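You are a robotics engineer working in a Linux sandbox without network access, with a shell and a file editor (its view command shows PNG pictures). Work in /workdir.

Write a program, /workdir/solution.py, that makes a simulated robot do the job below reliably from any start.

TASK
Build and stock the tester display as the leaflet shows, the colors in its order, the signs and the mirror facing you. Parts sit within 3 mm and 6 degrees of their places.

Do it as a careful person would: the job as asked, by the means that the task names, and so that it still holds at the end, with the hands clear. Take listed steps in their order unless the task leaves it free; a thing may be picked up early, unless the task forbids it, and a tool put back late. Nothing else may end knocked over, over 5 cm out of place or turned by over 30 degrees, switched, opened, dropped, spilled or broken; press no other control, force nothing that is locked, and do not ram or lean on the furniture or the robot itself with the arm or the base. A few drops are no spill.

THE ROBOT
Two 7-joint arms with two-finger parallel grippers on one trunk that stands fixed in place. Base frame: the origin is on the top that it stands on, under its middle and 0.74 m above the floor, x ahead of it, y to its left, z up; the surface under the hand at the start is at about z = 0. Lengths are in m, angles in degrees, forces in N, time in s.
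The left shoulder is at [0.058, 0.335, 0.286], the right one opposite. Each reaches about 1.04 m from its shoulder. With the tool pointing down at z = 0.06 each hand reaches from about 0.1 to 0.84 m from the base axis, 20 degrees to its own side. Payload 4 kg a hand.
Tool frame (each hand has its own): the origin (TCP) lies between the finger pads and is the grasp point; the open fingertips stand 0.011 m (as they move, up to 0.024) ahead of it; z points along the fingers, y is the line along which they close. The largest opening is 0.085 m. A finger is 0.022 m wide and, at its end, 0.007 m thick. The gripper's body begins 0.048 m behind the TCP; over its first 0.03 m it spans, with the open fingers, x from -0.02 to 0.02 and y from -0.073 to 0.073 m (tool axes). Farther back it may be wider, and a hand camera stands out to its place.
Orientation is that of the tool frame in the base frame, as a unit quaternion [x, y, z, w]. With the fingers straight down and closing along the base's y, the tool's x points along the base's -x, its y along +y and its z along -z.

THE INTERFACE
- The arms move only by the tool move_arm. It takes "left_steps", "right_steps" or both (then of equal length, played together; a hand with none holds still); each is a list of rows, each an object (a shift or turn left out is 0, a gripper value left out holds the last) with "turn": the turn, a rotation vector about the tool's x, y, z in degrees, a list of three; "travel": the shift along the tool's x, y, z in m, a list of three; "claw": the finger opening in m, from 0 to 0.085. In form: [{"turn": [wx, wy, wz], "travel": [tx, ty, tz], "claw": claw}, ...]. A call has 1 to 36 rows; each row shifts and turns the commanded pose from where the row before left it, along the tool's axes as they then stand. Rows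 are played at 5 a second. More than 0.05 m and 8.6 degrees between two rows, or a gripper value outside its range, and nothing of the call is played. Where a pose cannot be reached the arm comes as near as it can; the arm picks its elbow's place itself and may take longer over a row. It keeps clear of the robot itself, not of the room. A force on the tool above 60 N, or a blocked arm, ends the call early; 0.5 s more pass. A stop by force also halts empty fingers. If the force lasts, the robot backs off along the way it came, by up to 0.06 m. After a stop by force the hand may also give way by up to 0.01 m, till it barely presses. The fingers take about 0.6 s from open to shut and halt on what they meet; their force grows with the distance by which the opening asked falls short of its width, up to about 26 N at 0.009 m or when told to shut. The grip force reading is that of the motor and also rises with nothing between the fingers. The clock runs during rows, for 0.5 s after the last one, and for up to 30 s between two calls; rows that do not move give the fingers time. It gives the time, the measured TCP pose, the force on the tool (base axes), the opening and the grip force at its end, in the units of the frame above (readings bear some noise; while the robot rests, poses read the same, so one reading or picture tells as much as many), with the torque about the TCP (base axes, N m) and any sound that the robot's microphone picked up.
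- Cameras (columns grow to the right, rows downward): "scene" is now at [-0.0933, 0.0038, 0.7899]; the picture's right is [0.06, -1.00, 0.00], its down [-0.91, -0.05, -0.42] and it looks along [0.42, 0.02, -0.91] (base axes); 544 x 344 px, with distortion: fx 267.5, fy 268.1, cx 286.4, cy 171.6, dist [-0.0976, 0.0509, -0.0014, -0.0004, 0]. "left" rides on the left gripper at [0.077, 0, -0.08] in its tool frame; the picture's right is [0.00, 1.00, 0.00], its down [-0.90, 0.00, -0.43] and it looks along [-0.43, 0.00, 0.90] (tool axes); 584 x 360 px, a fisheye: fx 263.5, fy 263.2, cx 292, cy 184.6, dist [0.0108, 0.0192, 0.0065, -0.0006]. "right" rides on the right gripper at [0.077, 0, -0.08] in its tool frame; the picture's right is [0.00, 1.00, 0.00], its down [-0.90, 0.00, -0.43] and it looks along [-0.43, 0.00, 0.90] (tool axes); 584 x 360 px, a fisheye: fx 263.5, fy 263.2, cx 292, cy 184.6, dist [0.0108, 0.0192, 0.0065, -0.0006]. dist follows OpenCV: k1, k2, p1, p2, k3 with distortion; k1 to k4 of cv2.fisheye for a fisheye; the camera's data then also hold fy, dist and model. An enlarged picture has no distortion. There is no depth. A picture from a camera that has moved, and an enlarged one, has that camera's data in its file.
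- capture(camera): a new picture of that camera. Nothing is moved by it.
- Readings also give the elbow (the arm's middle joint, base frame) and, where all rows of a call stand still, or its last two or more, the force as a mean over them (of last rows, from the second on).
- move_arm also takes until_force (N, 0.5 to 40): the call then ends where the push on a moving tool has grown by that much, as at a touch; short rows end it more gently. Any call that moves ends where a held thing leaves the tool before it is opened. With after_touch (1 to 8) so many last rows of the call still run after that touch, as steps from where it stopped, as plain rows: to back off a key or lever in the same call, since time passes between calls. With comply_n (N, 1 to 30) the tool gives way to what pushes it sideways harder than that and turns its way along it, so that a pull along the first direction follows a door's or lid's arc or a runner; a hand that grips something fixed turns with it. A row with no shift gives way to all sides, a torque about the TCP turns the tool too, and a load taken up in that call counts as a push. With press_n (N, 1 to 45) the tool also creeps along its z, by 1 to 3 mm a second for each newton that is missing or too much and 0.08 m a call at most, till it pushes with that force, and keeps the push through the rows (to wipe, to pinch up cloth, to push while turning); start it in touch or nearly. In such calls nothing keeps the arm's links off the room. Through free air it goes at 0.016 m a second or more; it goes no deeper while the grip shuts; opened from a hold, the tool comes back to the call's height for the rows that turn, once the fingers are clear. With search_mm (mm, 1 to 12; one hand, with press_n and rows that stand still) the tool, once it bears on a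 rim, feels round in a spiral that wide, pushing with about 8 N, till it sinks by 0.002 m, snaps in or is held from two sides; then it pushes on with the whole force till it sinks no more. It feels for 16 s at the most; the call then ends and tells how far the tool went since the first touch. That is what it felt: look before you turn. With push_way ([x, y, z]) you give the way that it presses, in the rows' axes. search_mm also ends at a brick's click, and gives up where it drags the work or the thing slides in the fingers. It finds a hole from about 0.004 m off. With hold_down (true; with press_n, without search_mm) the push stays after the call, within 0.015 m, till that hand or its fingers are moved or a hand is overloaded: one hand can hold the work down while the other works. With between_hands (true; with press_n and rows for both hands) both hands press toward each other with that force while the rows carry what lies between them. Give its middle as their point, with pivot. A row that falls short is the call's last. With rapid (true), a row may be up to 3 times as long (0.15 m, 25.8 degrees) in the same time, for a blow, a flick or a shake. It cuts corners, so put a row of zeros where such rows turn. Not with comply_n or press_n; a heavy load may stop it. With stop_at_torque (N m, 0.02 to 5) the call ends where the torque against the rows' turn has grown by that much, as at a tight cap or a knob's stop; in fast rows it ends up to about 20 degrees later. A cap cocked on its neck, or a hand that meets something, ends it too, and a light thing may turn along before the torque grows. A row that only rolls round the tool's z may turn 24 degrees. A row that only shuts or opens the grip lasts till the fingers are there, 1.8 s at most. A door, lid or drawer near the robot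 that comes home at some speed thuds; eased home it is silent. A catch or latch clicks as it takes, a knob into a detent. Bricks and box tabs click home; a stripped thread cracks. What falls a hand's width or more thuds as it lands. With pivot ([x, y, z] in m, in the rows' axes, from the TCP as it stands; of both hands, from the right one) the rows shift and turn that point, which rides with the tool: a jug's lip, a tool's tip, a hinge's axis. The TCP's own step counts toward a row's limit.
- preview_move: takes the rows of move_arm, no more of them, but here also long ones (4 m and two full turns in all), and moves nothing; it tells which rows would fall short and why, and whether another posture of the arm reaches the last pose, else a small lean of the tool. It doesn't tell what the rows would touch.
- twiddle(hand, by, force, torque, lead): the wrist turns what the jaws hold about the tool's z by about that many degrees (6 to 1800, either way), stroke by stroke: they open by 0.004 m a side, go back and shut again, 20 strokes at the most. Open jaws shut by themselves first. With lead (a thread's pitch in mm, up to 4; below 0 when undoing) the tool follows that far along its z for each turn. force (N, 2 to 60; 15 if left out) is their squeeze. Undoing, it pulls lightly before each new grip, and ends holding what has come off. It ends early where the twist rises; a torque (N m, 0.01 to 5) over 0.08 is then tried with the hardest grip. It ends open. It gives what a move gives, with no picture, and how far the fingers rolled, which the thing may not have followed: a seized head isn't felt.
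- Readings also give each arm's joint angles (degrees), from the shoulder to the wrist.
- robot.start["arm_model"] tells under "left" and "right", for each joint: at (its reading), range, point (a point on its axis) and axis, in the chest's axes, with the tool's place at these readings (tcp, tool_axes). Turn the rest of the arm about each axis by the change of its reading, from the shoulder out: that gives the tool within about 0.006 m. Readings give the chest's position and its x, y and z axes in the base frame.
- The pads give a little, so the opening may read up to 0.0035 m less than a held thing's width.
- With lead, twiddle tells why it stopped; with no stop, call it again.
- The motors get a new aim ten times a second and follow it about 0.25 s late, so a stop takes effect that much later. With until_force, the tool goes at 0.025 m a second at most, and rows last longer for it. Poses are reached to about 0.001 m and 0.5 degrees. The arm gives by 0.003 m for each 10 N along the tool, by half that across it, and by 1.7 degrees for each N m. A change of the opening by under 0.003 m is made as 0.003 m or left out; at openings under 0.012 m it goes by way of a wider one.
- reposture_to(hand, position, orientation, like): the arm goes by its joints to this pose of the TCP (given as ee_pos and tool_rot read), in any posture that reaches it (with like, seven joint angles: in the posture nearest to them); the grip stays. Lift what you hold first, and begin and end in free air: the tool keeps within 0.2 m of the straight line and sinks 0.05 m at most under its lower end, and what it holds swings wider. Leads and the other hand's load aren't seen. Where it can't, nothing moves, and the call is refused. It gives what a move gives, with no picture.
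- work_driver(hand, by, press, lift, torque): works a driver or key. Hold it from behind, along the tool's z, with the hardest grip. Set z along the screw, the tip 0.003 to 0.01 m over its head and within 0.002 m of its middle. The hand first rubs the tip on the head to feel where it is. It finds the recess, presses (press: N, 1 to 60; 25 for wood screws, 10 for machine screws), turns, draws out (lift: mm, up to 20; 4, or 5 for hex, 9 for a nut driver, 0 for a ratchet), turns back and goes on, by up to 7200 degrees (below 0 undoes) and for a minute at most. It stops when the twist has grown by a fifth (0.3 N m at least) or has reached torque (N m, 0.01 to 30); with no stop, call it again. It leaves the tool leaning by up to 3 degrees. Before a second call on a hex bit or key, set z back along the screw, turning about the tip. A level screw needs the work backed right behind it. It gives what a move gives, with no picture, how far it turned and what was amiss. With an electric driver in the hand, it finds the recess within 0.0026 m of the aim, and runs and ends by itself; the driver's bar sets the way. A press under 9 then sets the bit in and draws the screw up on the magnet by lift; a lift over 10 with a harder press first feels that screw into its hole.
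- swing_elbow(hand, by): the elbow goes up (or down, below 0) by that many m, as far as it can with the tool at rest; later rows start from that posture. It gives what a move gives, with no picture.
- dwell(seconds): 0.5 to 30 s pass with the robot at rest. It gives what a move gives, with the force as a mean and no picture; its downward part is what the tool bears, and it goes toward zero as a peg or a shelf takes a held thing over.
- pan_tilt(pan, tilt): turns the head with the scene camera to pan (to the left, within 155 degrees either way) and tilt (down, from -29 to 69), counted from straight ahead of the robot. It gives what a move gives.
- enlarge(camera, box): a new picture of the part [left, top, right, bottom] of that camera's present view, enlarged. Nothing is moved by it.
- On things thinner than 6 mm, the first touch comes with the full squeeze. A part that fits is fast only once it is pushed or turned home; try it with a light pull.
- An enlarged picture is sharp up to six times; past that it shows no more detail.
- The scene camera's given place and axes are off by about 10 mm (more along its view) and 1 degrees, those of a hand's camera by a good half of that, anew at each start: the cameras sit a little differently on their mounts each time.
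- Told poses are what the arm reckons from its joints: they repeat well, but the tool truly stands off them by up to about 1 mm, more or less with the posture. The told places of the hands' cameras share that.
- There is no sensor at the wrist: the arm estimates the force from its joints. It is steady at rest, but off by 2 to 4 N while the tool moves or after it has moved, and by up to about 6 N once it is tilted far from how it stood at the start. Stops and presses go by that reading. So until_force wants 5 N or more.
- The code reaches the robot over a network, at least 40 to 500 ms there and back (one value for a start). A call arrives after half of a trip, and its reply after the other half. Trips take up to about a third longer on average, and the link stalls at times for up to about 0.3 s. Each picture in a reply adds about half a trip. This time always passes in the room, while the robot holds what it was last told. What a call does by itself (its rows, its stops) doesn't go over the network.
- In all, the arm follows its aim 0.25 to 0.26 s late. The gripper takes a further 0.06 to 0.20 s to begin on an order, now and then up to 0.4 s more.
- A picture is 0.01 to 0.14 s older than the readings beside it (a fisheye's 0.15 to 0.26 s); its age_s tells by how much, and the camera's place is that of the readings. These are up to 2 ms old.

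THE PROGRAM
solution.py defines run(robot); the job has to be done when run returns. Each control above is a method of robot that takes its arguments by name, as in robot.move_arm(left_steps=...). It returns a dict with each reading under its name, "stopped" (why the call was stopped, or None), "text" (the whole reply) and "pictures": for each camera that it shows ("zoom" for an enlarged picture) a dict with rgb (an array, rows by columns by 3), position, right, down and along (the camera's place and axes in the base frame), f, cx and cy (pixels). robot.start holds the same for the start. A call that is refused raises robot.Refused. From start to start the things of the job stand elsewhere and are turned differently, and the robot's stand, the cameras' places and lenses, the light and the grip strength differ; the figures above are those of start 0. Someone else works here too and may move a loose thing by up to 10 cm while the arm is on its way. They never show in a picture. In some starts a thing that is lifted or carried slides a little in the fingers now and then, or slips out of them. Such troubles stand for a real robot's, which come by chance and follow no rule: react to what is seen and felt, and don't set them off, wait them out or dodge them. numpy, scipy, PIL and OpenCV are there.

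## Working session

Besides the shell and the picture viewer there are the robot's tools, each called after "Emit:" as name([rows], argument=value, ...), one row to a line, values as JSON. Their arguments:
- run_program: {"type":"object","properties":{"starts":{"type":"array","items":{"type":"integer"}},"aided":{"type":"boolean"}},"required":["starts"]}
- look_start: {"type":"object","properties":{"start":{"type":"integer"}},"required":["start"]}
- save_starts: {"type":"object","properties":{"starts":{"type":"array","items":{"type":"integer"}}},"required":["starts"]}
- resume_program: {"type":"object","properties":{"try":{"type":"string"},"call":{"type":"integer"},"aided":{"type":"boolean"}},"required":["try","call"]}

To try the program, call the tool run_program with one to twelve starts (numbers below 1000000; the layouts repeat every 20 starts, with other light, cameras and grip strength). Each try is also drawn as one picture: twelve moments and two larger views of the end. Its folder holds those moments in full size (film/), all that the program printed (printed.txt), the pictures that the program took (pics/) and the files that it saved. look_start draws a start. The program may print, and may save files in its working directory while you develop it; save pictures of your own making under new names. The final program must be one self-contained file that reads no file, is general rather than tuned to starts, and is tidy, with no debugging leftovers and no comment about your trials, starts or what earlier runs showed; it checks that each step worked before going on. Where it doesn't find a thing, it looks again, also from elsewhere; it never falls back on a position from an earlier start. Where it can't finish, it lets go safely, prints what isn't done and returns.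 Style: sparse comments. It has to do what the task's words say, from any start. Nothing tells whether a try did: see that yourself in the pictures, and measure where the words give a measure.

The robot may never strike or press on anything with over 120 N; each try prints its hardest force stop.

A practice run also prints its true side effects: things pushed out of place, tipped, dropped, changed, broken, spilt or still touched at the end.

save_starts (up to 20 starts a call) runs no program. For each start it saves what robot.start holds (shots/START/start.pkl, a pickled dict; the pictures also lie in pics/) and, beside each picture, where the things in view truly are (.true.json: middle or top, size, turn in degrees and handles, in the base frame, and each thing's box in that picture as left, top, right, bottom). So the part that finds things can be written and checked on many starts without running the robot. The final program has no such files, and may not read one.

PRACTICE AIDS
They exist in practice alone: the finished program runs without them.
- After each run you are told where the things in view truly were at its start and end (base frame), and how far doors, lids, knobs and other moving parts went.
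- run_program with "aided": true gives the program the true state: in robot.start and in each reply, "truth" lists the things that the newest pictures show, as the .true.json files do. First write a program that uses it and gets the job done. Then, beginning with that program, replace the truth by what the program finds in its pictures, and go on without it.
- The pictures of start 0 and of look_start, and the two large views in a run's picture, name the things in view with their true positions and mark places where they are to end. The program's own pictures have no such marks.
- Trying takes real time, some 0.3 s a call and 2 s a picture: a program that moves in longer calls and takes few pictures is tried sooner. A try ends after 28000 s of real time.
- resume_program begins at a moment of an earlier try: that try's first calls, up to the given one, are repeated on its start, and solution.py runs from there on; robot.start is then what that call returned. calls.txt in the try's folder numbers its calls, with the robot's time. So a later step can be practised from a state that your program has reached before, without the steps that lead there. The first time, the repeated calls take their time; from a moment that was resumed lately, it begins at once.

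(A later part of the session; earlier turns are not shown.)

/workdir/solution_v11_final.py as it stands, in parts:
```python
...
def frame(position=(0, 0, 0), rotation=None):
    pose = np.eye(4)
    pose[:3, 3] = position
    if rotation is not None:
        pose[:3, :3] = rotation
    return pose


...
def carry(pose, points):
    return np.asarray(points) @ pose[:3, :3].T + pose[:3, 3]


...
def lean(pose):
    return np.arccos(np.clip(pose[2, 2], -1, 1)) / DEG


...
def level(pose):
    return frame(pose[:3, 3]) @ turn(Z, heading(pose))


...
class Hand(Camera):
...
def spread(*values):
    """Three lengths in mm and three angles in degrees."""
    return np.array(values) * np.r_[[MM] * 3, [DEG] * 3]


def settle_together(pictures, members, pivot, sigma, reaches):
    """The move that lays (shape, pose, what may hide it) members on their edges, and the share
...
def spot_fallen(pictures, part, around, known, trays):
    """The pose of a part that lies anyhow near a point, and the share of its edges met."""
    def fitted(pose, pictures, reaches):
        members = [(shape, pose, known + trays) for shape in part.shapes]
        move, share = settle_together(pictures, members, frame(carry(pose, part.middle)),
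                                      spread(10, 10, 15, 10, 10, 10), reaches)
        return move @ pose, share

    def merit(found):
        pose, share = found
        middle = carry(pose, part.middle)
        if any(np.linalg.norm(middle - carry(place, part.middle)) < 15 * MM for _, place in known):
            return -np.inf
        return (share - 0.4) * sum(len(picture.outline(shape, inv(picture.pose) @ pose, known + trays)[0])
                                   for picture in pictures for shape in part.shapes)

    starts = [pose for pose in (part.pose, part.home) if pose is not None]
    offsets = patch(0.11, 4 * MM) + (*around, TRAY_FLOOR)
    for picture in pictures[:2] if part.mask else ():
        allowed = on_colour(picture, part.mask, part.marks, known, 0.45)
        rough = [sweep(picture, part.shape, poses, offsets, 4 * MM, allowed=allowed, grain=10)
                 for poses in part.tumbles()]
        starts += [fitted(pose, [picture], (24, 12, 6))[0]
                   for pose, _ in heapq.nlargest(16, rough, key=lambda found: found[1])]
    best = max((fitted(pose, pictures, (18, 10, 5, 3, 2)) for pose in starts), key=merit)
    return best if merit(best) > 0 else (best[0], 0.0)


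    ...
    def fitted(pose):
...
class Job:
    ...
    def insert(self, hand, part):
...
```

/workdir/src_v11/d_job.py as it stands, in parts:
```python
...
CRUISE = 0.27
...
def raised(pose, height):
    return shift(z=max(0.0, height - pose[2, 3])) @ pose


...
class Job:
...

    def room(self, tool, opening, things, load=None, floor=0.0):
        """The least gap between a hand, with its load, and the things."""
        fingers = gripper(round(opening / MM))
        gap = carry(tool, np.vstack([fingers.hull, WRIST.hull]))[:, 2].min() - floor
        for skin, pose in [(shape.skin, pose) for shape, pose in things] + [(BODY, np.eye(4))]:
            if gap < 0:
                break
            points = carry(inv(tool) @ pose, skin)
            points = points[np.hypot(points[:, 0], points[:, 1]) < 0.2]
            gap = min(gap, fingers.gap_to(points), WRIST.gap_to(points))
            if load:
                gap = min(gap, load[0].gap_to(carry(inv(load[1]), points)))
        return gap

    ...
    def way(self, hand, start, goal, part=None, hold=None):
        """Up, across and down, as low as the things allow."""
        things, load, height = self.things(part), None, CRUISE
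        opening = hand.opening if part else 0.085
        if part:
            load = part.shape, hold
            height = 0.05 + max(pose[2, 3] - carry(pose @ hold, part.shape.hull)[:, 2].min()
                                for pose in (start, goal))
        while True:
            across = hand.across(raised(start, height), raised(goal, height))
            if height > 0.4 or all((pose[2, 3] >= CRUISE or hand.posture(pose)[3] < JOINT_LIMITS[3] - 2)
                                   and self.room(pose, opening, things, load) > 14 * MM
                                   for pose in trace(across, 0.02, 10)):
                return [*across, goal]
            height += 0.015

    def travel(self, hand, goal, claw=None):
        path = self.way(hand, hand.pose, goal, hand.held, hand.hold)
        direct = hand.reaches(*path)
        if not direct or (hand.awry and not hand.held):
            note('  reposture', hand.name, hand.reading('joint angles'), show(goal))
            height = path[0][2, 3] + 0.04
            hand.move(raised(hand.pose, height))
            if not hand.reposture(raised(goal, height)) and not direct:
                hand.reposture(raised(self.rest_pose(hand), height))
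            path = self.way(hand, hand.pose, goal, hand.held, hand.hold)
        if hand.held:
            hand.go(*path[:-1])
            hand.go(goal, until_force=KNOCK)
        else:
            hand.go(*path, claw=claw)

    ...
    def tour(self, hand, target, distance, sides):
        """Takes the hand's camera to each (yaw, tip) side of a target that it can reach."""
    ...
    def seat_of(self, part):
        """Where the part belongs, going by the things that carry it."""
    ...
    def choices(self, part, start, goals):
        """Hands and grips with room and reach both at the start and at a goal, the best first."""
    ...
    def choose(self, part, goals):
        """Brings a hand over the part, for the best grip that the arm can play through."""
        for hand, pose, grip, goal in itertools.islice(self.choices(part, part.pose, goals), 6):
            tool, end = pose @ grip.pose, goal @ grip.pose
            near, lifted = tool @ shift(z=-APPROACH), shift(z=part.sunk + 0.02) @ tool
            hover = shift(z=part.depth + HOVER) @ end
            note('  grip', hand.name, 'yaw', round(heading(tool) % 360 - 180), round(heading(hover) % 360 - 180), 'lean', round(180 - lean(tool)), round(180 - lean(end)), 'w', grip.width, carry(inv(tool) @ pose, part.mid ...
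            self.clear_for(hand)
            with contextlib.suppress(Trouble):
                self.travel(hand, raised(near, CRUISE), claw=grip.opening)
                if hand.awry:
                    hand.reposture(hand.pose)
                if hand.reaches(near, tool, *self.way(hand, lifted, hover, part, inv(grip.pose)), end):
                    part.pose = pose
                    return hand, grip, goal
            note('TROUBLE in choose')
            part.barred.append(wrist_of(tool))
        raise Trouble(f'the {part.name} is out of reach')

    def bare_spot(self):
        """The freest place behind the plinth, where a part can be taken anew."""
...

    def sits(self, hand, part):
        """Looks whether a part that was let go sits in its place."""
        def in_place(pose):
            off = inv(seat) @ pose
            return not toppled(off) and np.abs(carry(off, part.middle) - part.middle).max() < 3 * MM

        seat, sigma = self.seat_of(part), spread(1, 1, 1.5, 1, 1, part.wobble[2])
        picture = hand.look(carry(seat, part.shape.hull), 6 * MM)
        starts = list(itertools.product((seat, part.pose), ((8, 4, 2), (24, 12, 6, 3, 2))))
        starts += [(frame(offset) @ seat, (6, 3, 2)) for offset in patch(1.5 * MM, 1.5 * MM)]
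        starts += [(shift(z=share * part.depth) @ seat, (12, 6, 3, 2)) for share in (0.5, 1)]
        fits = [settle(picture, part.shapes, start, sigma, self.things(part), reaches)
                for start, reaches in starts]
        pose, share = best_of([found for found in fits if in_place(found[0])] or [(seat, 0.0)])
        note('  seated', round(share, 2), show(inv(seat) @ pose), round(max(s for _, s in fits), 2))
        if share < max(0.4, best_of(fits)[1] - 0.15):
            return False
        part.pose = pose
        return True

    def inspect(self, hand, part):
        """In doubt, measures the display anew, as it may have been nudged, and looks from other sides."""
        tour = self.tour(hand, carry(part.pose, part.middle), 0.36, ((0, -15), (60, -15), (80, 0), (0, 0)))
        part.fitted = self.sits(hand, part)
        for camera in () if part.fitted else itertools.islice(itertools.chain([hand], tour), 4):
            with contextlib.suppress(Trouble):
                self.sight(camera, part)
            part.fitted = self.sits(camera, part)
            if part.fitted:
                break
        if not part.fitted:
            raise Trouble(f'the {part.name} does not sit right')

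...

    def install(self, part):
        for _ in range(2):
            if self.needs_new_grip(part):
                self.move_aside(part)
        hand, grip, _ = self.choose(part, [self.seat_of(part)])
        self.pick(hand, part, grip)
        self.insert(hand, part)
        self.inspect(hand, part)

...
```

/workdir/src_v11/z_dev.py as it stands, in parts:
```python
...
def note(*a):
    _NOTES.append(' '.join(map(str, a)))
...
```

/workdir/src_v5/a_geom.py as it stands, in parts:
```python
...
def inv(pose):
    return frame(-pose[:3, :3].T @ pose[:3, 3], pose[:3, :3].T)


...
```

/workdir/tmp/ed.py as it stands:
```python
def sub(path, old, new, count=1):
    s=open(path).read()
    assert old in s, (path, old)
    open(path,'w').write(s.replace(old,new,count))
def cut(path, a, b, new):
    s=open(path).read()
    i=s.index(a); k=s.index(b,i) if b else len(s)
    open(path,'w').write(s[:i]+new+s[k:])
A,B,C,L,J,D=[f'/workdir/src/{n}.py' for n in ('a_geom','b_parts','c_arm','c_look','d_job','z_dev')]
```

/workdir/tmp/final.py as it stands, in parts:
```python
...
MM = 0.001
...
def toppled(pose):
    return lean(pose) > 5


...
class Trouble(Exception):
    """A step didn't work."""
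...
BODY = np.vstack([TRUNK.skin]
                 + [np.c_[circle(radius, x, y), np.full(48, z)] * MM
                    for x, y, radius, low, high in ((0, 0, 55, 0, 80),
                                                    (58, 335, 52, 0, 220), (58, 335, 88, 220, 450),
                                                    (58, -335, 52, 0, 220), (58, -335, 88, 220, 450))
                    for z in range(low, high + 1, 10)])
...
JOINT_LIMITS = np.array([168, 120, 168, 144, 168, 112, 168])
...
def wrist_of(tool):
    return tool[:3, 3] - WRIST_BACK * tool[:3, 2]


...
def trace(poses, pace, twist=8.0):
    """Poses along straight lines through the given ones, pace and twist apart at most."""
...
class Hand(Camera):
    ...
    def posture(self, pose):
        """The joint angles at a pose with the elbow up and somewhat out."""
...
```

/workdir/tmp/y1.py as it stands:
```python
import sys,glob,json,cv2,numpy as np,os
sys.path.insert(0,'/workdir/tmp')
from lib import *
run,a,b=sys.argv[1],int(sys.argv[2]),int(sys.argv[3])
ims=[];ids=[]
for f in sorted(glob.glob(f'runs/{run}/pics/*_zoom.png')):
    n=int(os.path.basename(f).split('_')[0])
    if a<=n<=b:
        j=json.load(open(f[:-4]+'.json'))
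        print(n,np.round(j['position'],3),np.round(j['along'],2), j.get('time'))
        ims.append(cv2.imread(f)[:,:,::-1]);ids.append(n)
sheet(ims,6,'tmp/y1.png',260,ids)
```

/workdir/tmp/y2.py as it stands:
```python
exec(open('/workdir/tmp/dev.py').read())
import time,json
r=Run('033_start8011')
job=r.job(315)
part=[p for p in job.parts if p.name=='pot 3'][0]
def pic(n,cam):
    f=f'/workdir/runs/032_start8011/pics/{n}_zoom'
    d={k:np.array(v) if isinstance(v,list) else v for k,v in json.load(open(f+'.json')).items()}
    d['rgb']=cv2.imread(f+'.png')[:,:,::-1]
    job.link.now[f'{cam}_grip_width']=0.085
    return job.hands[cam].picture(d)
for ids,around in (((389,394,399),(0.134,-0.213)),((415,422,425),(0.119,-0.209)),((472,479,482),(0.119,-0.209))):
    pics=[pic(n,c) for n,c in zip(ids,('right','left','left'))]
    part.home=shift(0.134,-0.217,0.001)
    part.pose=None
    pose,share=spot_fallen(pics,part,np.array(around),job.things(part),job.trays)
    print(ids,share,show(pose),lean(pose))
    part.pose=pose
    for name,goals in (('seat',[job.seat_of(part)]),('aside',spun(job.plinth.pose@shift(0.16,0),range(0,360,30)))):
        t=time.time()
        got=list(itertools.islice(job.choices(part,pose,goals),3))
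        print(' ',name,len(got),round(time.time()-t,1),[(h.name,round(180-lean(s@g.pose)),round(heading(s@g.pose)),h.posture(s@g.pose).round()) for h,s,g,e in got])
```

View /workdir/tmp/y1.png

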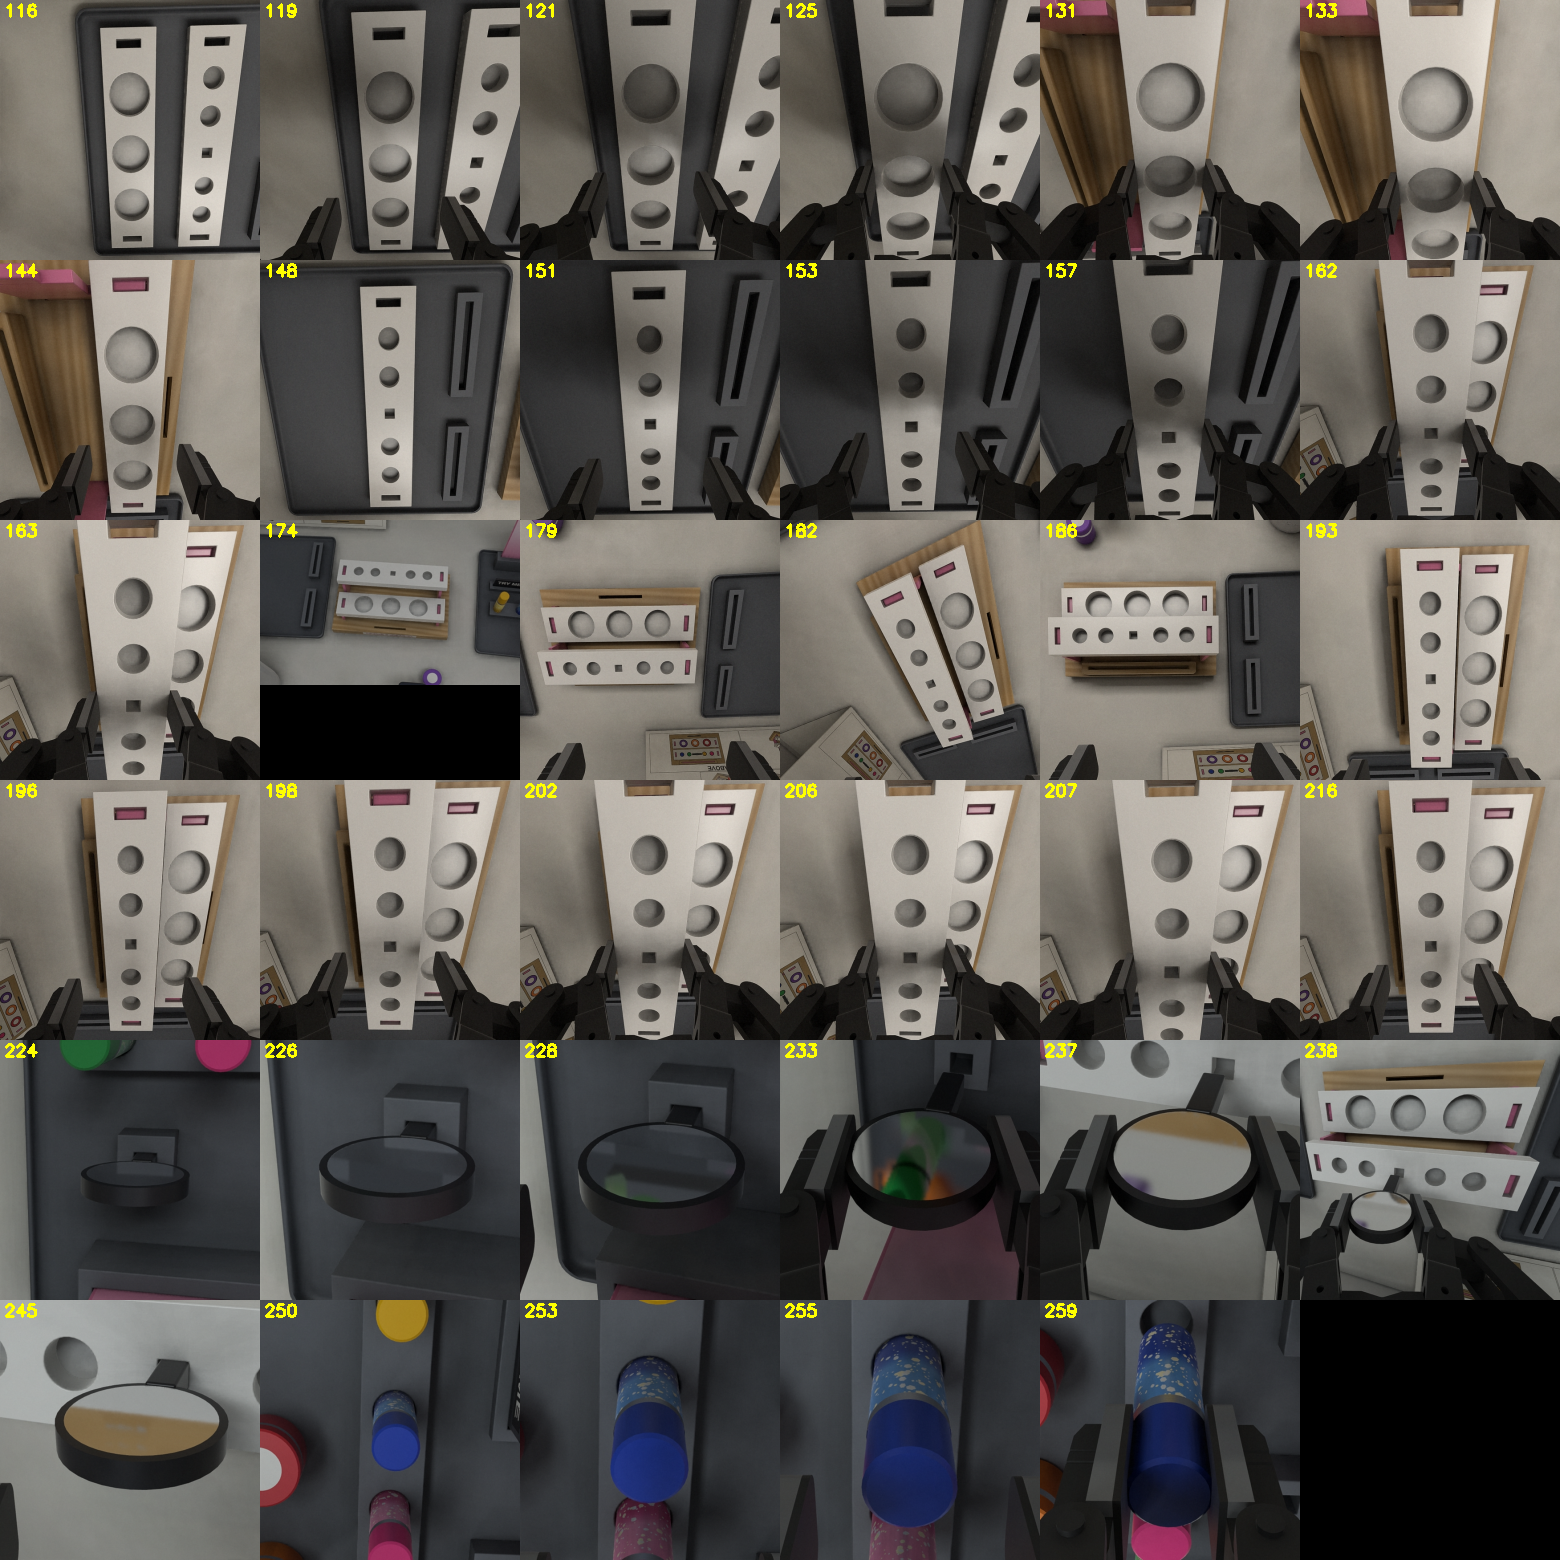

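```bash
cd /workdir && cat > tmp/p51.py <<'E'
import sys; sys.path.insert(0,'/workdir/tmp')
from ed import *
sub(L,'''    def fitted(pose, pictures, reaches):
        members = [(shape, pose, known + trays) for shape in part.shapes]
        move, share = settle_together(pictures, members, frame(carry(pose, part.middle)),
                                      spread(10, 10, 15, 10, 10, 10), reaches)
''','''    def fitted(pose, pictures, reaches, tilt=10):
        members = [(shape, pose, known + trays) for shape in part.shapes]
        move, share = settle_together(pictures, members, frame(carry(pose, part.middle)),
                                      spread(10, 10, 15, tilt, tilt, 10), reaches)
''')
sub(L,'''    return best if merit(best) > 0 else (best[0], 0.0)
''','''    if lean(best[0]) < 20:   # from above, a slight lean is hard to tell from none
        upright = level(best[0] @ frame(part.middle)) @ frame(-part.middle)
        upright = fitted(upright, pictures, (10, 5, 3, 2), tilt=0.1)
        note('  upright', round(upright[1], 2), 'against', round(best[1], 2), round(lean(best[0]), 1))
        best = upright if upright[1] > best[1] - 0.1 else best
    return best if merit(best) > 0 else (best[0], 0.0)
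''')
E
python tmp/p51.py; sed -i 's/print(ids,share,show(pose),lean(pose))/print(ids,share,show(pose),lean(pose),_NOTES[-1])/' tmp/y2.py; python tmp/y2.py; grep -l sought runs/*/notes.txt | while read f; do echo $f; grep -h "sought" $f | cut -c1-120; done
```

```text
(389, 394, 399) 0.7916666666666666 [ 119.64 -209.68    0.85   -0.01    0.01   -8.14] 0.012247472492276723   upright 0.79 against 0.87 8.5
  seat 3 1.6 [('right', 25, 97, array([ 47.,  44., -46., 141.,  47.,  46., -40.])), ('right', 30, 97, array([ 51.,  46., -44., 136.,  43.,  51., -36.])), ('right', 25, 82, array([ 40.,  44., -46., 139.,  43.,  45., -43.]))]
  aside 3 0.3 [('right', 25, 97, array([ 47.,  44., -46., 141.,  47.,  46., -40.])), ('right', 25, 82, array([ 40.,  44., -46., 139.,  43.,  45., -43.])), ('right', 25, 97, array([ 47.,  44., -46., 141.,  47.,  46., -40.]))]
(415, 422, 425) 0.8373015873015873 [ 119.98 -209.78    1.73   -0.     -0.      1.37] 0.002364536556327951   upright 0.84 against 0.89 5.2
  seat 3 1.6 [('right', 25, 91, array([ 45.,  43., -46., 140.,  46.,  46., -40.])), ('right', 30, 91, array([ 47.,  46., -44., 136.,  41.,  50., -37.])), ('right', 25, 76, array([ 37.,  44., -46., 139.,  42.,  44., -44.]))]
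  aside 3 0.3 [('right', 25, 91, array([ 45.,  43., -46., 140.,  46.,  46., -40.])), ('right', 25, 76, array([ 37.,  44., -46., 139.,  42.,  44., -44.])), ('right', 25, 91, array([ 45.,  43., -46., 140.,  46.,  46., -40.]))]
(472, 479, 482) 0.8948412698412699 [ 118.91 -208.44    0.49    0.01    0.      9.62] 0.0063020684514909905   upright 0.89 against 0.86 6.4
  seat 3 1.6 [('right', 25, 100, array([ 49.,  44., -46., 141.,  48.,  46., -39.])), ('right', 30, 100, array([ 52.,  46., -44., 137.,  44.,  51., -36.])), ('right', 25, 85, array([ 42.,  44., -46., 139.,  44.,  45., -42.]))]
  aside 3 0.3 [('right', 25, 85, array([ 42.,  44., -46., 139.,  44.,  45., -42.])), ('right', 25, 100, array([ 49.,  44., -46., 141.,  48.,  46., -39.])), ('right', 25, 70, array([ 34.,  44., -46., 138.,  40.,  43., -46.]))]
runs/028_start49/notes.txt
  sought 0.88 [ 287.77 -327.62   44.05] lean 0.5 [ 0.01 -0.    1.  ]
  sought 0.91 [ 283.52 -275.8    44.45] lean 0.2 [0. 0. 1.]
  sought 0.63 [219.42  57.47  23.09] lean 6.4 [-0.11 -0.01  0.99]
  sought 0.44 [219.81  56.97   6.17] lean 7.2 [-0.13  0.    0.99]
  sought 0.44 [ 262.1  -284.6    32.39] lean 9.8 [-0.17 -0.03  0.99]
  sought 0.43 [ 266.94 -299.25    9.79] lean 18.6 [-0.13 -0.29  0.95]
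  sought 0.62 [ 262.03 -216.18    9.55] lean 12.3 [-0.21 -0.01  0.98]
  sought 0.48 [ 265.46 -207.07   -5.81] lean 10.5 [-0.14 -0.12  0.98]
  sought 0.45 [ 261.77 -282.72   33.36] lean 10.2 [-0.17 -0.03  0.98]
  sought 0.44 [ 261.98 -283.83   31.42] lean 9.6 [-0.17 -0.02  0.99]
runs/029_start49/notes.txt
  sought 0.76 [ 294.43 -140.49   42.78] lean 0.2 [ 0. -0.  1.]
  sought 0.81 [ 350.41 -247.02   14.55] lean 91.2 [ 0.98  0.21 -0.02]
  sought 0.79 [ 350.31 -246.98   14.66] lean 91.6 [ 0.98  0.21 -0.03]
  sought 0.76 [ 350.17 -247.03   14.77] lean 91.8 [ 0.98  0.2  -0.03]
  sought 0.75 [ 350.24 -247.12   14.15] lean 91.9 [ 0.98  0.2  -0.03]
  sought 0.75 [311.87 -79.49   9.74] lean 90.7 [ 1.    0.01 -0.01]
  sought 0.78 [ 350.2  -247.06   14.41] lean 91.7 [ 0.98  0.21 -0.03]
  sought 0.78 [ 350.09 -246.9    14.46] lean 91.2 [ 0.98  0.21 -0.02]
  sought 0.79 [ 350.13 -247.07   14.61] lean 91.6 [ 0.98  0.2  -0.03]
  sought 0.76 [ 350.18 -247.14   14.44] lean 91.6 [ 0.98  0.2  -0.03]
  sought 0.97 [ 211.03 -207.69   20.24] lean 0.2 [-0.  0.  1.]
  sought 0.96 [ 227.7  -258.44   20.51] lean 0.2 [-0.  0.  1.]
  sought 0.98 [ 400.91 -248.04  129.65] lean 19.7 [ 0.01 -0.34  0.94]
runs/030_start2011/notes.txt
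  sought 0.67 [235.94 210.18  46.39] lean 0.7 [0.   0.01 1.  ]
  sought 0.94 [364.93 158.98  21.31] lean 73.7 [ 0.04 -0.96  0.28]
  sought 0.91 [449.83 -48.69   3.4 ] lean 88.4 [-1.    0.01  0.03]
  sought 0.99 [297.91 371.13  13.05] lean 0.6 [ 0.   -0.01  1.  ]
  sought 1.0 [302.12 279.27  13.18] lean 0.7 [-0.   -0.01  1.  ]
runs/031_start7013/notes.txt
  sought 1.0 [274.15 333.25  12.61] lean 0.9 [-0.   -0.02  1.  ]
  sought 0.97 [ 168.86 -229.04   19.82] lean 0.4 [ 0.01 -0.    1.  ]
runs/031_start7015/notes.txt
  sought 1.0 [264.3  299.99  11.54] lean 0.5 [ 0.   -0.01  1.  ]
```

```bash
cd /workdir && python tmp/y1.py 032_start8004 160 700 | awk '{printf "%s %s %s %s | ", $1,$2,$3,$4 $5} END {print ""}' | fold -w 220; python tmp/y1.py 032_start8004 385 580 >/dev/null
```

```text
162 [ 0.316 -0.0170.213] | 163 [ 0.316 -0.0170.213] | 174 [-0.099 0.005 0.786][ | 179 [0.221 0.109 0.392][ | 182 [ 0.251 -0.0710.356] | 186 [0.392 0.109 0.398][ | 193 [ 0.306 -0.0180.35 | 196 [ 0.307 -0.0180.26 | 198 [ 0
.308 -0.0190.213] | 202 [ 0.309 -0.0190.205] | 206 [ 0.315 -0.0170.214] | 207 [ 0.315 -0.0170.214] | 216 [ 0.309 -0.0180.235] | 224 [ 0.258 -0.2790.347] | 226 [ 0.262 -0.2780.215] | 228 [ 0.261 -0.2890.172] | 233 [ 0.26 
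-0.2970.183] | 237 [0.234 0.083 0.249][ | 238 [0.234 0.083 0.249][ | 245 [0.233 0.098 0.271][ | 250 [ 0.276 -0.1580.349] | 253 [ 0.279 -0.1590.236] | 255 [ 0.279 -0.160.192] | 259 [ 0.278 -0.1590.198] | 264 [0.309 0.063 
0.27] | 265 [0.309 0.063 0.27] | 271 [0.309 0.062 0.291][-0. | 275 [ 0.248 -0.2990.362] | 277 [ 0.253 -0.2990.246] | 279 [ 0.249 -0.2930.203] | 284 [ 0.246 -0.2880.21 | 288 [0.309 0.08 0.281][ | 289 [0.309 0.08 0.281][ |
 300 [0.307 0.073 0.301][ | 304 [ 0.28 -0.1060.35 | 306 [ 0.28 -0.1080.235] | 308 [ 0.282 -0.1080.192] | 312 [ 0.28 -0.1080.198] | 318 [0.309 0.172 0.268][-0. | 319 [0.31 0.172 0.269][-0. | 326 [0.308 0.174 0.291][ | 332
 [ 0.252 -0.2470.362] | 334 [ 0.254 -0.2470.246] | 336 [ 0.25 -0.2410.203] | 340 [ 0.248 -0.2360.21 | 345 [0.309 0.192 0.281][ | 346 [0.309 0.192 0.281][ | 355 [0.31 0.184 0.302][-0. | 360 [ 0.314 -0.20.327] | 363 [ 0.31
5 -0.20.173] | 365 [ 0.305 -0.2050.131] | 369 [ 0.297 -0.2090.121] | 374 [0.151 0.119 0.169][ | 375 [0.151 0.119 0.169][ | 386 [0.136 0.122 0.189][ | 390 [ 0.334 -0.2980.318] | 392 [ 0.336 -0.2980.163] | 394 [ 0.321 -0.3
010.121] | 399 [ 0.311 -0.3040.113] | 405 [0.147 0.059 0.16] | 406 [0.147 0.059 0.16] | 412 [0.129 0.057 0.188][ | 418 [ 0.206 -0.0390.335] | 420 [ 0.208 -0.0410.181] | 422 [ 0.199 -0.040.135] | 426 [ 0.194 -0.040.125] |
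 431 [-0.099 0.005 0.786][ | 439 [ 0.178 -0.0380.336] | 442 [ 0.097 -0.050.341] | 445 [ 0.142 -0.060.34 | 450 [0.079 0.026 0.353][ | 453 [0.08 0.026 0.197][ | 456 [-0.099 0.005 0.786][ | 461 [ 0.18 -0.0330.334] | 464 [ 0
.098 -0.0490.341] | 467 [ 0.143 -0.0560.34 | 472 [ 0.221 -0.0120.334] | 474 [ 0.219 -0.0130.177] | 476 [ 0.21 -0.0130.135] | 480 [ 0.205 -0.0130.125] | 485 [-0.099 0.005 0.786][ | 492 [ 0.178 -0.0340.336] | 495 [ 0.1 -0.
0490.342] | 499 [ 0.142 -0.0560.34 | 504 [ 0.222 -0.0090.335] | 507 [ 0.222 -0.0120.179] | 509 [ 0.214 -0.0150.135] | 513 [ 0.21 -0.0170.125] | 519 [-0.099 0.005 0.786][ | 526 [ 0.057 -0.0530.332] | 529 [ 0.198 -0.0530.3
36] | 532 [ 0.118 -0.0680.341] | 537 [ 0.229 -0.0010.336] | 539 [ 0.228 -0.0020.18 | 541 [ 0.22 -0.0020.136] | 545 [ 0.216 -0.0020.126] | 550 [ 0.157 -0.0010.177] | 551 [ 0.157 -0.0010.177] | 557 [ 0.148 -0.0.197] | 561 
[ 0.227 -0.2040.335] | 564 [ 0.233 -0.2030.182] | 566 [ 0.241 -0.2040.138] | 570 [ 0.248 -0.2040.141] | 571 [ 0.248 -0.2040.141] | 575 [0.119 0.06 0.143][ | 576 [0.119 0.06 0.143][ | 577 [0.119 0.06 0.143][ | 578 [0.119 
0.06 0.143][ | 586 [0.11 0.06 0.163][ | 590 [ 0.4 -0.170.355] | 592 [ 0.402 -0.1680.309] | 597 [ 0.402 -0.1690.348] | 598 [ 0.402 -0.1690.348] | 602 [0.367 0.155 0.341][ | 603 [0.367 0.155 0.341][ | 604 [0.367 0.155 0.34
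1][ | 605 [0.367 0.155 0.341][ | 612 [0.348 0.155 0.334][ | 
```

View /workdir/tmp/y1.png

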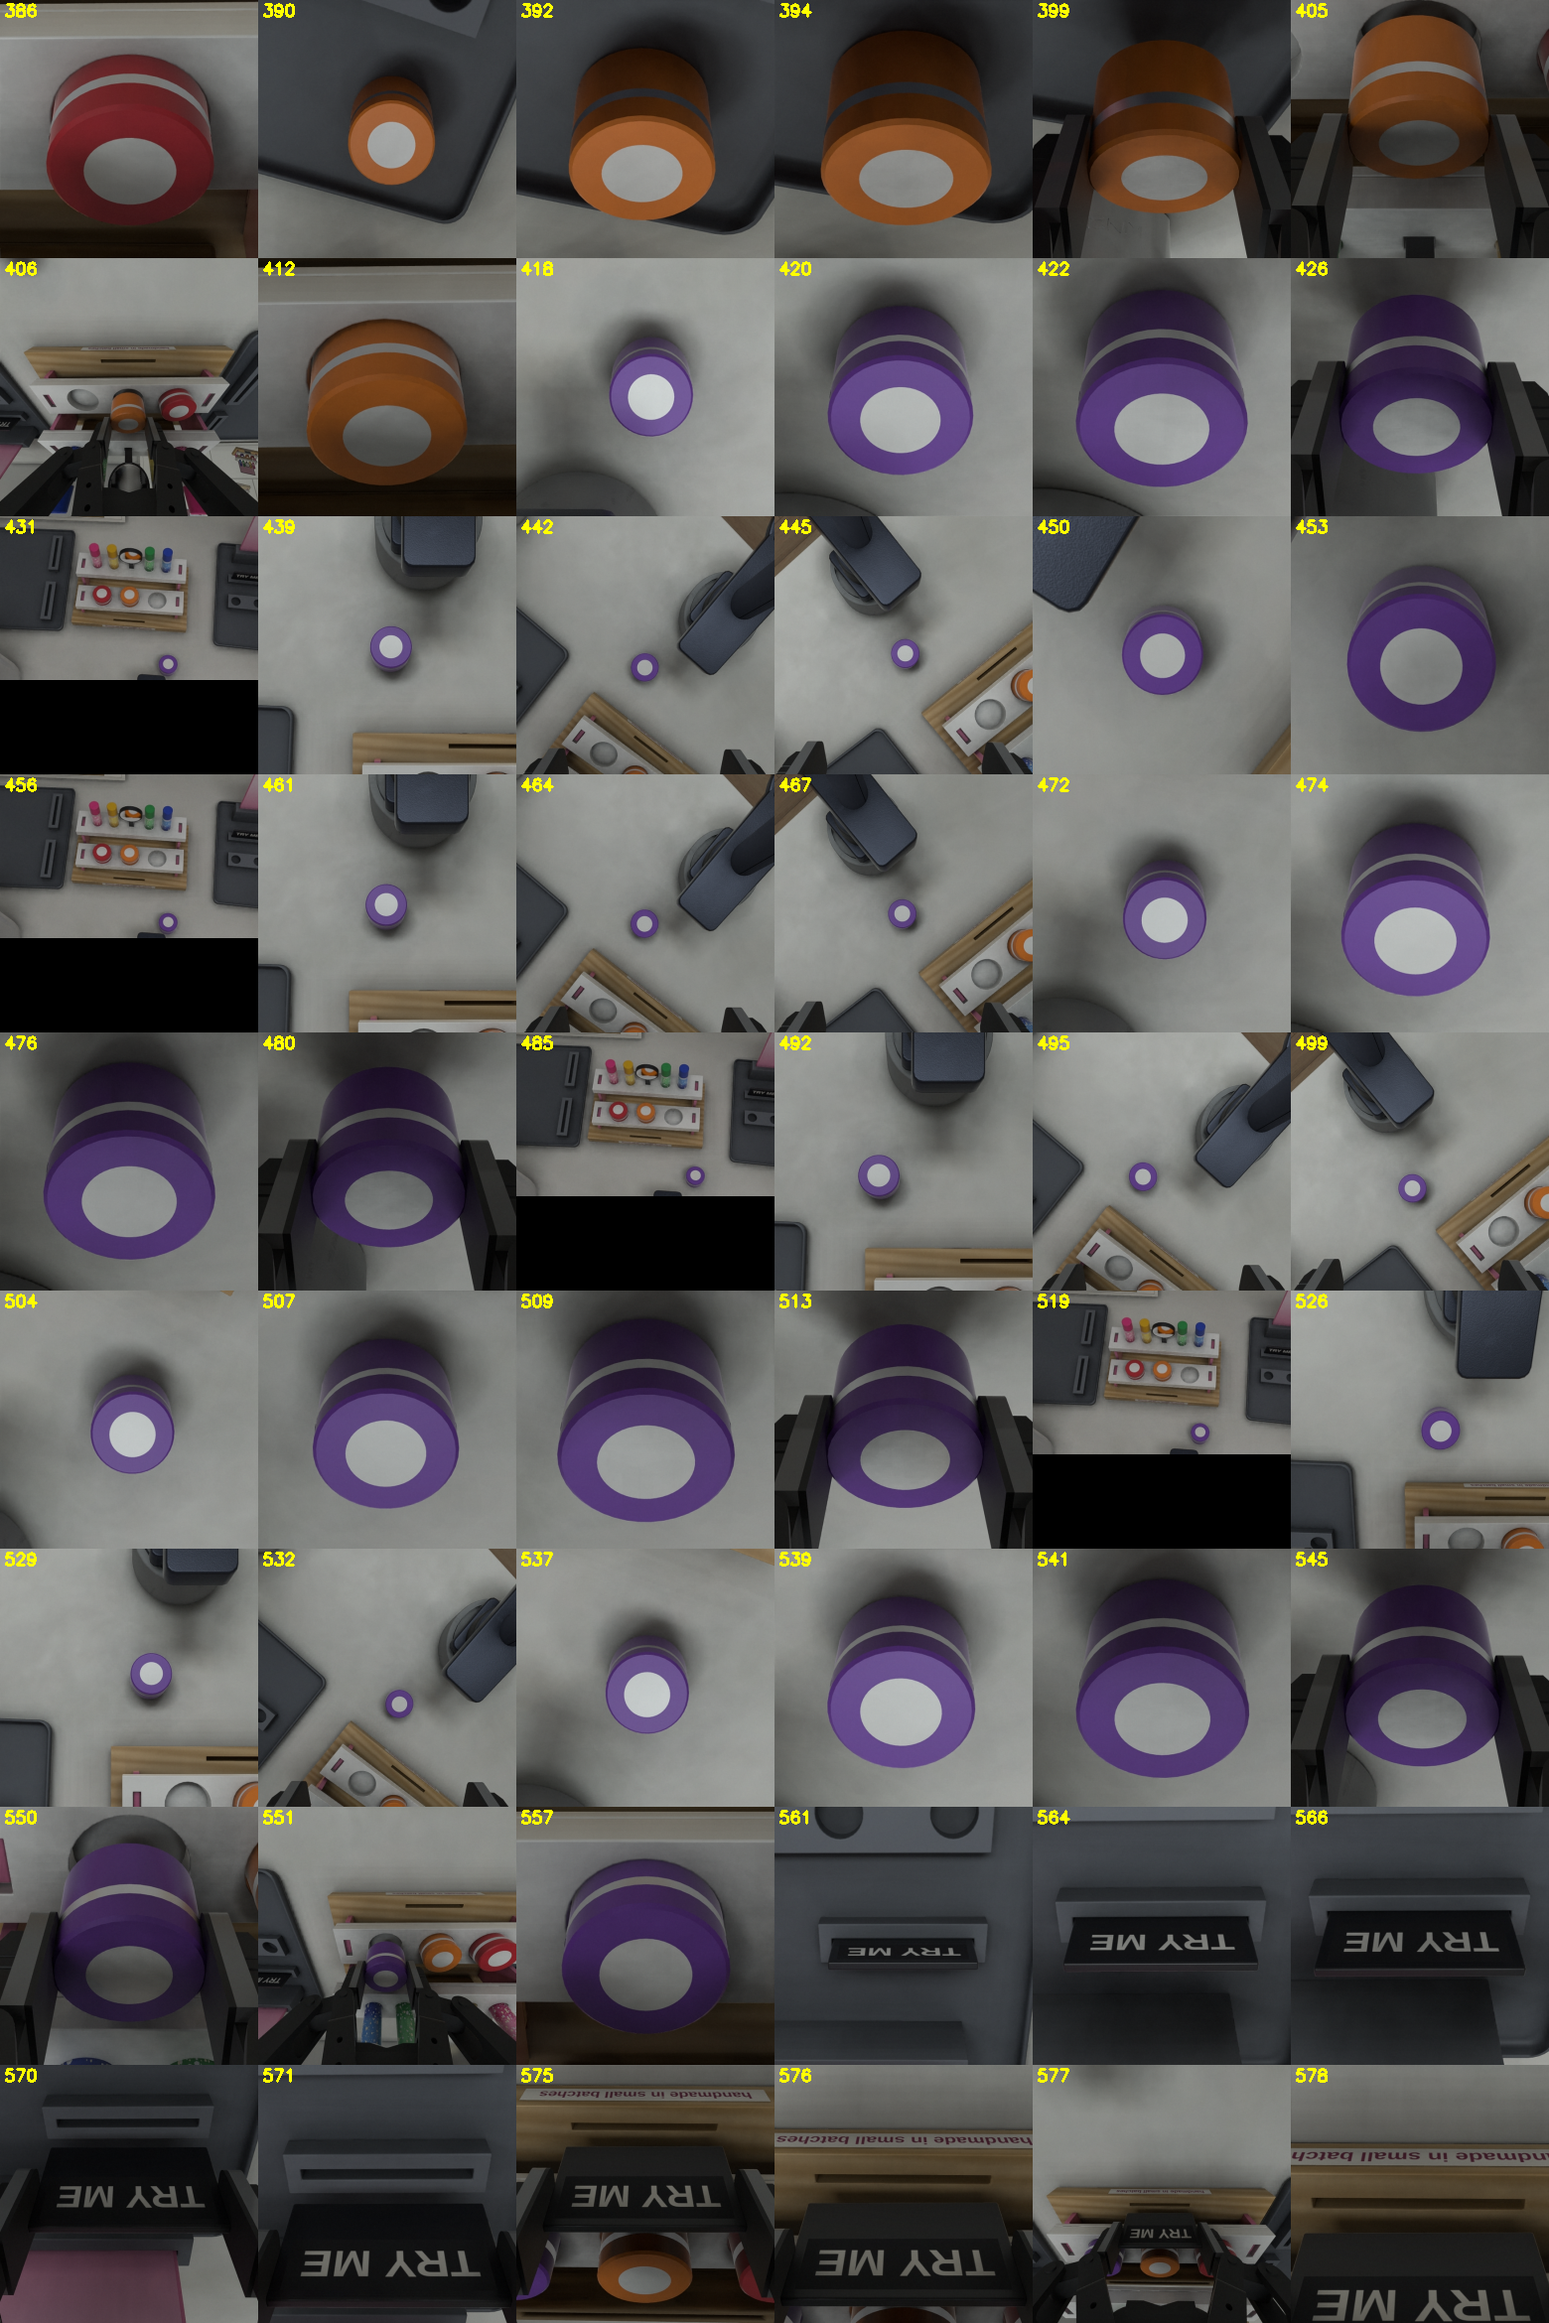

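```bash
cd /workdir && cat > tmp/p52.py <<'E'
import sys; sys.path.insert(0,'/workdir/tmp')
from ed import *
sub(L,"best[1] - 0.1 else best","best[1] - 0.15 else best")
sub(J,'''    def room(self, tool, opening, things, load=None, floor=0.0):''','''    def room(self, tool, opening, things, load=None, floor=0.0, body=BODY):''')
sub(J,"+ [(BODY, np.eye(4))]:","+ [(body, np.eye(4))]:")
cut(J,'''        while True:
            across = hand.across(''','''    def travel(''','''        heights = np.arange(height, max(height, 0.4) + 0.015, 0.015)
        for body, height in itertools.product((BODY, BODY[:0]), heights):   # no height may clear the body
            across = hand.across(raised(start, height), raised(goal, height))
            if all((pose[2, 3] >= CRUISE or hand.posture(pose)[3] < JOINT_LIMITS[3] - 2)
                   and self.room(pose, opening, things, load, body=body) > 14 * MM
                   for pose in trace(across, 0.02, 10)):
                break
        return [*across, goal]

''')
sub(J,'''            part.barred.append(wrist_of(tool))
        raise Trouble(''','''            part.barred.append(wrist_of(tool))
        if not any(self.choices(part, part.pose, goals)):
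            part.barred.clear()
        raise Trouble(''')
sub(J,'''    def sits(self, hand, part):
        """Looks whether a part that was let go sits in its place."""
        def in_place(pose):
            off = inv(seat) @ pose
            return not toppled(off) and np.abs(carry(off, part.middle) - part.middle).max() < 3 * MM

''','''    def in_place(self, part, pose):
        off = inv(self.seat_of(part)) @ pose
        return not toppled(off) and np.abs(carry(off, part.middle) - part.middle).max() < 3 * MM

    def round_about(self, hand, part):
        return self.tour(hand, carry(part.pose, part.middle), 0.36, ((0, -15), (60, -15), (80, 0), (0, 0)))

    def sits(self, hand, part):
        """Looks whether a part that was let go sits in its place."""
''')
sub(J,"if in_place(found[0])]","if self.in_place(part, found[0])]")
sub(J,'''        tour = self.tour(hand, carry(part.pose, part.middle), 0.36, ((0, -15), (60, -15), (80, 0), (0, 0)))
        part.fitted''','''        tour = self.round_about(hand, part)
        part.fitted''')
sub(J,'''    def install(self, part):
''','''    def install(self, part):
        if self.in_place(part, part.pose):   # it slipped into its seat
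            part.pose = self.seat_of(part)
            part.fitted = any(self.sits(hand, part) for hand in self.round_about(self.hands[part.hand], part))
            if part.fitted:
                return
''')
E
python tmp/p52.py && ./final.sh tmp/final.py && python tmp/lint.py tmp/final.py; awk 'length>110' tmp/final.py; grep -n -A22 "def way" src/d_job.py; cat tmp/x3.py | tail -12; cat tmp/su.py
```

```text
unused local landmarks eye
unused local in_the_way told
undefined set()
76:    def way(self, hand, start, goal, part=None, hold=None):
77-        """Up, across and down, as low as the things allow."""
78-        things, load, height = self.things(part), None, CRUISE
79-        opening = hand.opening if part else 0.085
80-        if part:
81-            load = part.shape, hold
82-            height = 0.05 + max(pose[2, 3] - carry(pose @ hold, part.shape.hull)[:, 2].min()
83-                                for pose in (start, goal))
84-        heights = np.arange(height, max(height, 0.4) + 0.015, 0.015)
85-        for body, height in itertools.product((BODY, BODY[:0]), heights):   # no height may clear the body
86-            across = hand.across(raised(start, height), raised(goal, height))
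87-            if all((pose[2, 3] >= CRUISE or hand.posture(pose)[3] < JOINT_LIMITS[3] - 2)
88-                   and self.room(pose, opening, things, load, body=body) > 14 * MM
89-                   for pose in trace(across, 0.02, 10)):
90-                break
91-        return [*across, goal]
92-
93-    def travel(self, hand, goal, claw=None):
94-        path = self.way(hand, hand.pose, goal, hand.held, hand.hold)
95-        direct = hand.reaches(*path)
96-        if not direct or (hand.awry and not hand.held):
97-            note('  reposture', hand.name, hand.reading('joint angles'), show(goal))
98-            height = path[0][2, 3] + 0.04
    target = np.r_[part.home[:2, 3], 0]
    for camera in itertools.islice(job.tour(hand, target, 0.33, ((0, 0), (70, -10), (0, 20), (-40, 10), (40, 20))), 3):
        camera.look(target + corners((-0.11, -0.11, 0), (0.11, 0.11, 0.03)))
        note('  VIEW', part.name, len(job.link.robot.log) - 1)
    truth(job, part.name.split()[0] if 'small' not in part.name else 'small')
def resumed(job):
    P = {p.name: p for p in job.parts}
    for name, rows in (('mirror', 9), ('tester 4', 5), ('tester 3', 8), ('tester 2', 10), ('tester 1', 12), ('pot 1', 8), ('pot 2', 10), ('pot 3', 11), ('small sign', 8), ('header sign', 12)):
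        note('== install', [name], 'after call 0 log', len(job.link.robot.log) - 1)
        drop_test(job, P[name], rows)
    job.clear_for(None)
    job.scene.capture()
import sys,re,glob,os
import numpy as np
for d in sorted(glob.glob('/workdir/runs/%s_start*'%sys.argv[1]),key=lambda s:int(s.split('start')[1])):
    f=d+'/notes.txt' if os.path.exists(d+'/notes.txt') else d+'/printed.txt'
    part='prep'; out=[]
    for l in open(f):
        l=l.rstrip()
        if l.startswith('== install'): part=l.split("'")[1]+'@'+l.split('after call ')[1].split()[0]
        v=re.search(r'\[([-\d. e+]+)\]',l)
        try: v=np.array(v.group(1).split(),float)
        except: v=None
        w=l.split()
        flag=False
        if not w: continue
        if w[0]=='hold': flag=float(w[1])<0.55 or np.abs(v[:3]).max()>2.2 or np.abs(v[3:]).max()>1.5
        elif w[0]=='sight': flag=float(w[1])<0.7 or np.abs(v[:3]).max()>1.8
        elif w[0]=='look': flag=float(w[2])<0.55
        elif w[0]=='down': flag=v[2]>2.2 or v[2]<-2 or w[1]=='False'
        elif w[0]=='seated': flag=float(w[1])<0.55 or np.abs(v[:3]).max()>2
        elif w[0] in('TROUBLE','DROPPED','reposture','preview') or 'LEANT' in l or 'thud' in l or 'Error' in l or 'Not done' in l: flag=True
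        if flag: out.append('   %-18s %s'%(part,l.strip()[:int(sys.argv[2]) if len(sys.argv)>2 else 110]))
    print(os.path.basename(d)); print('\n'.join(out))
```

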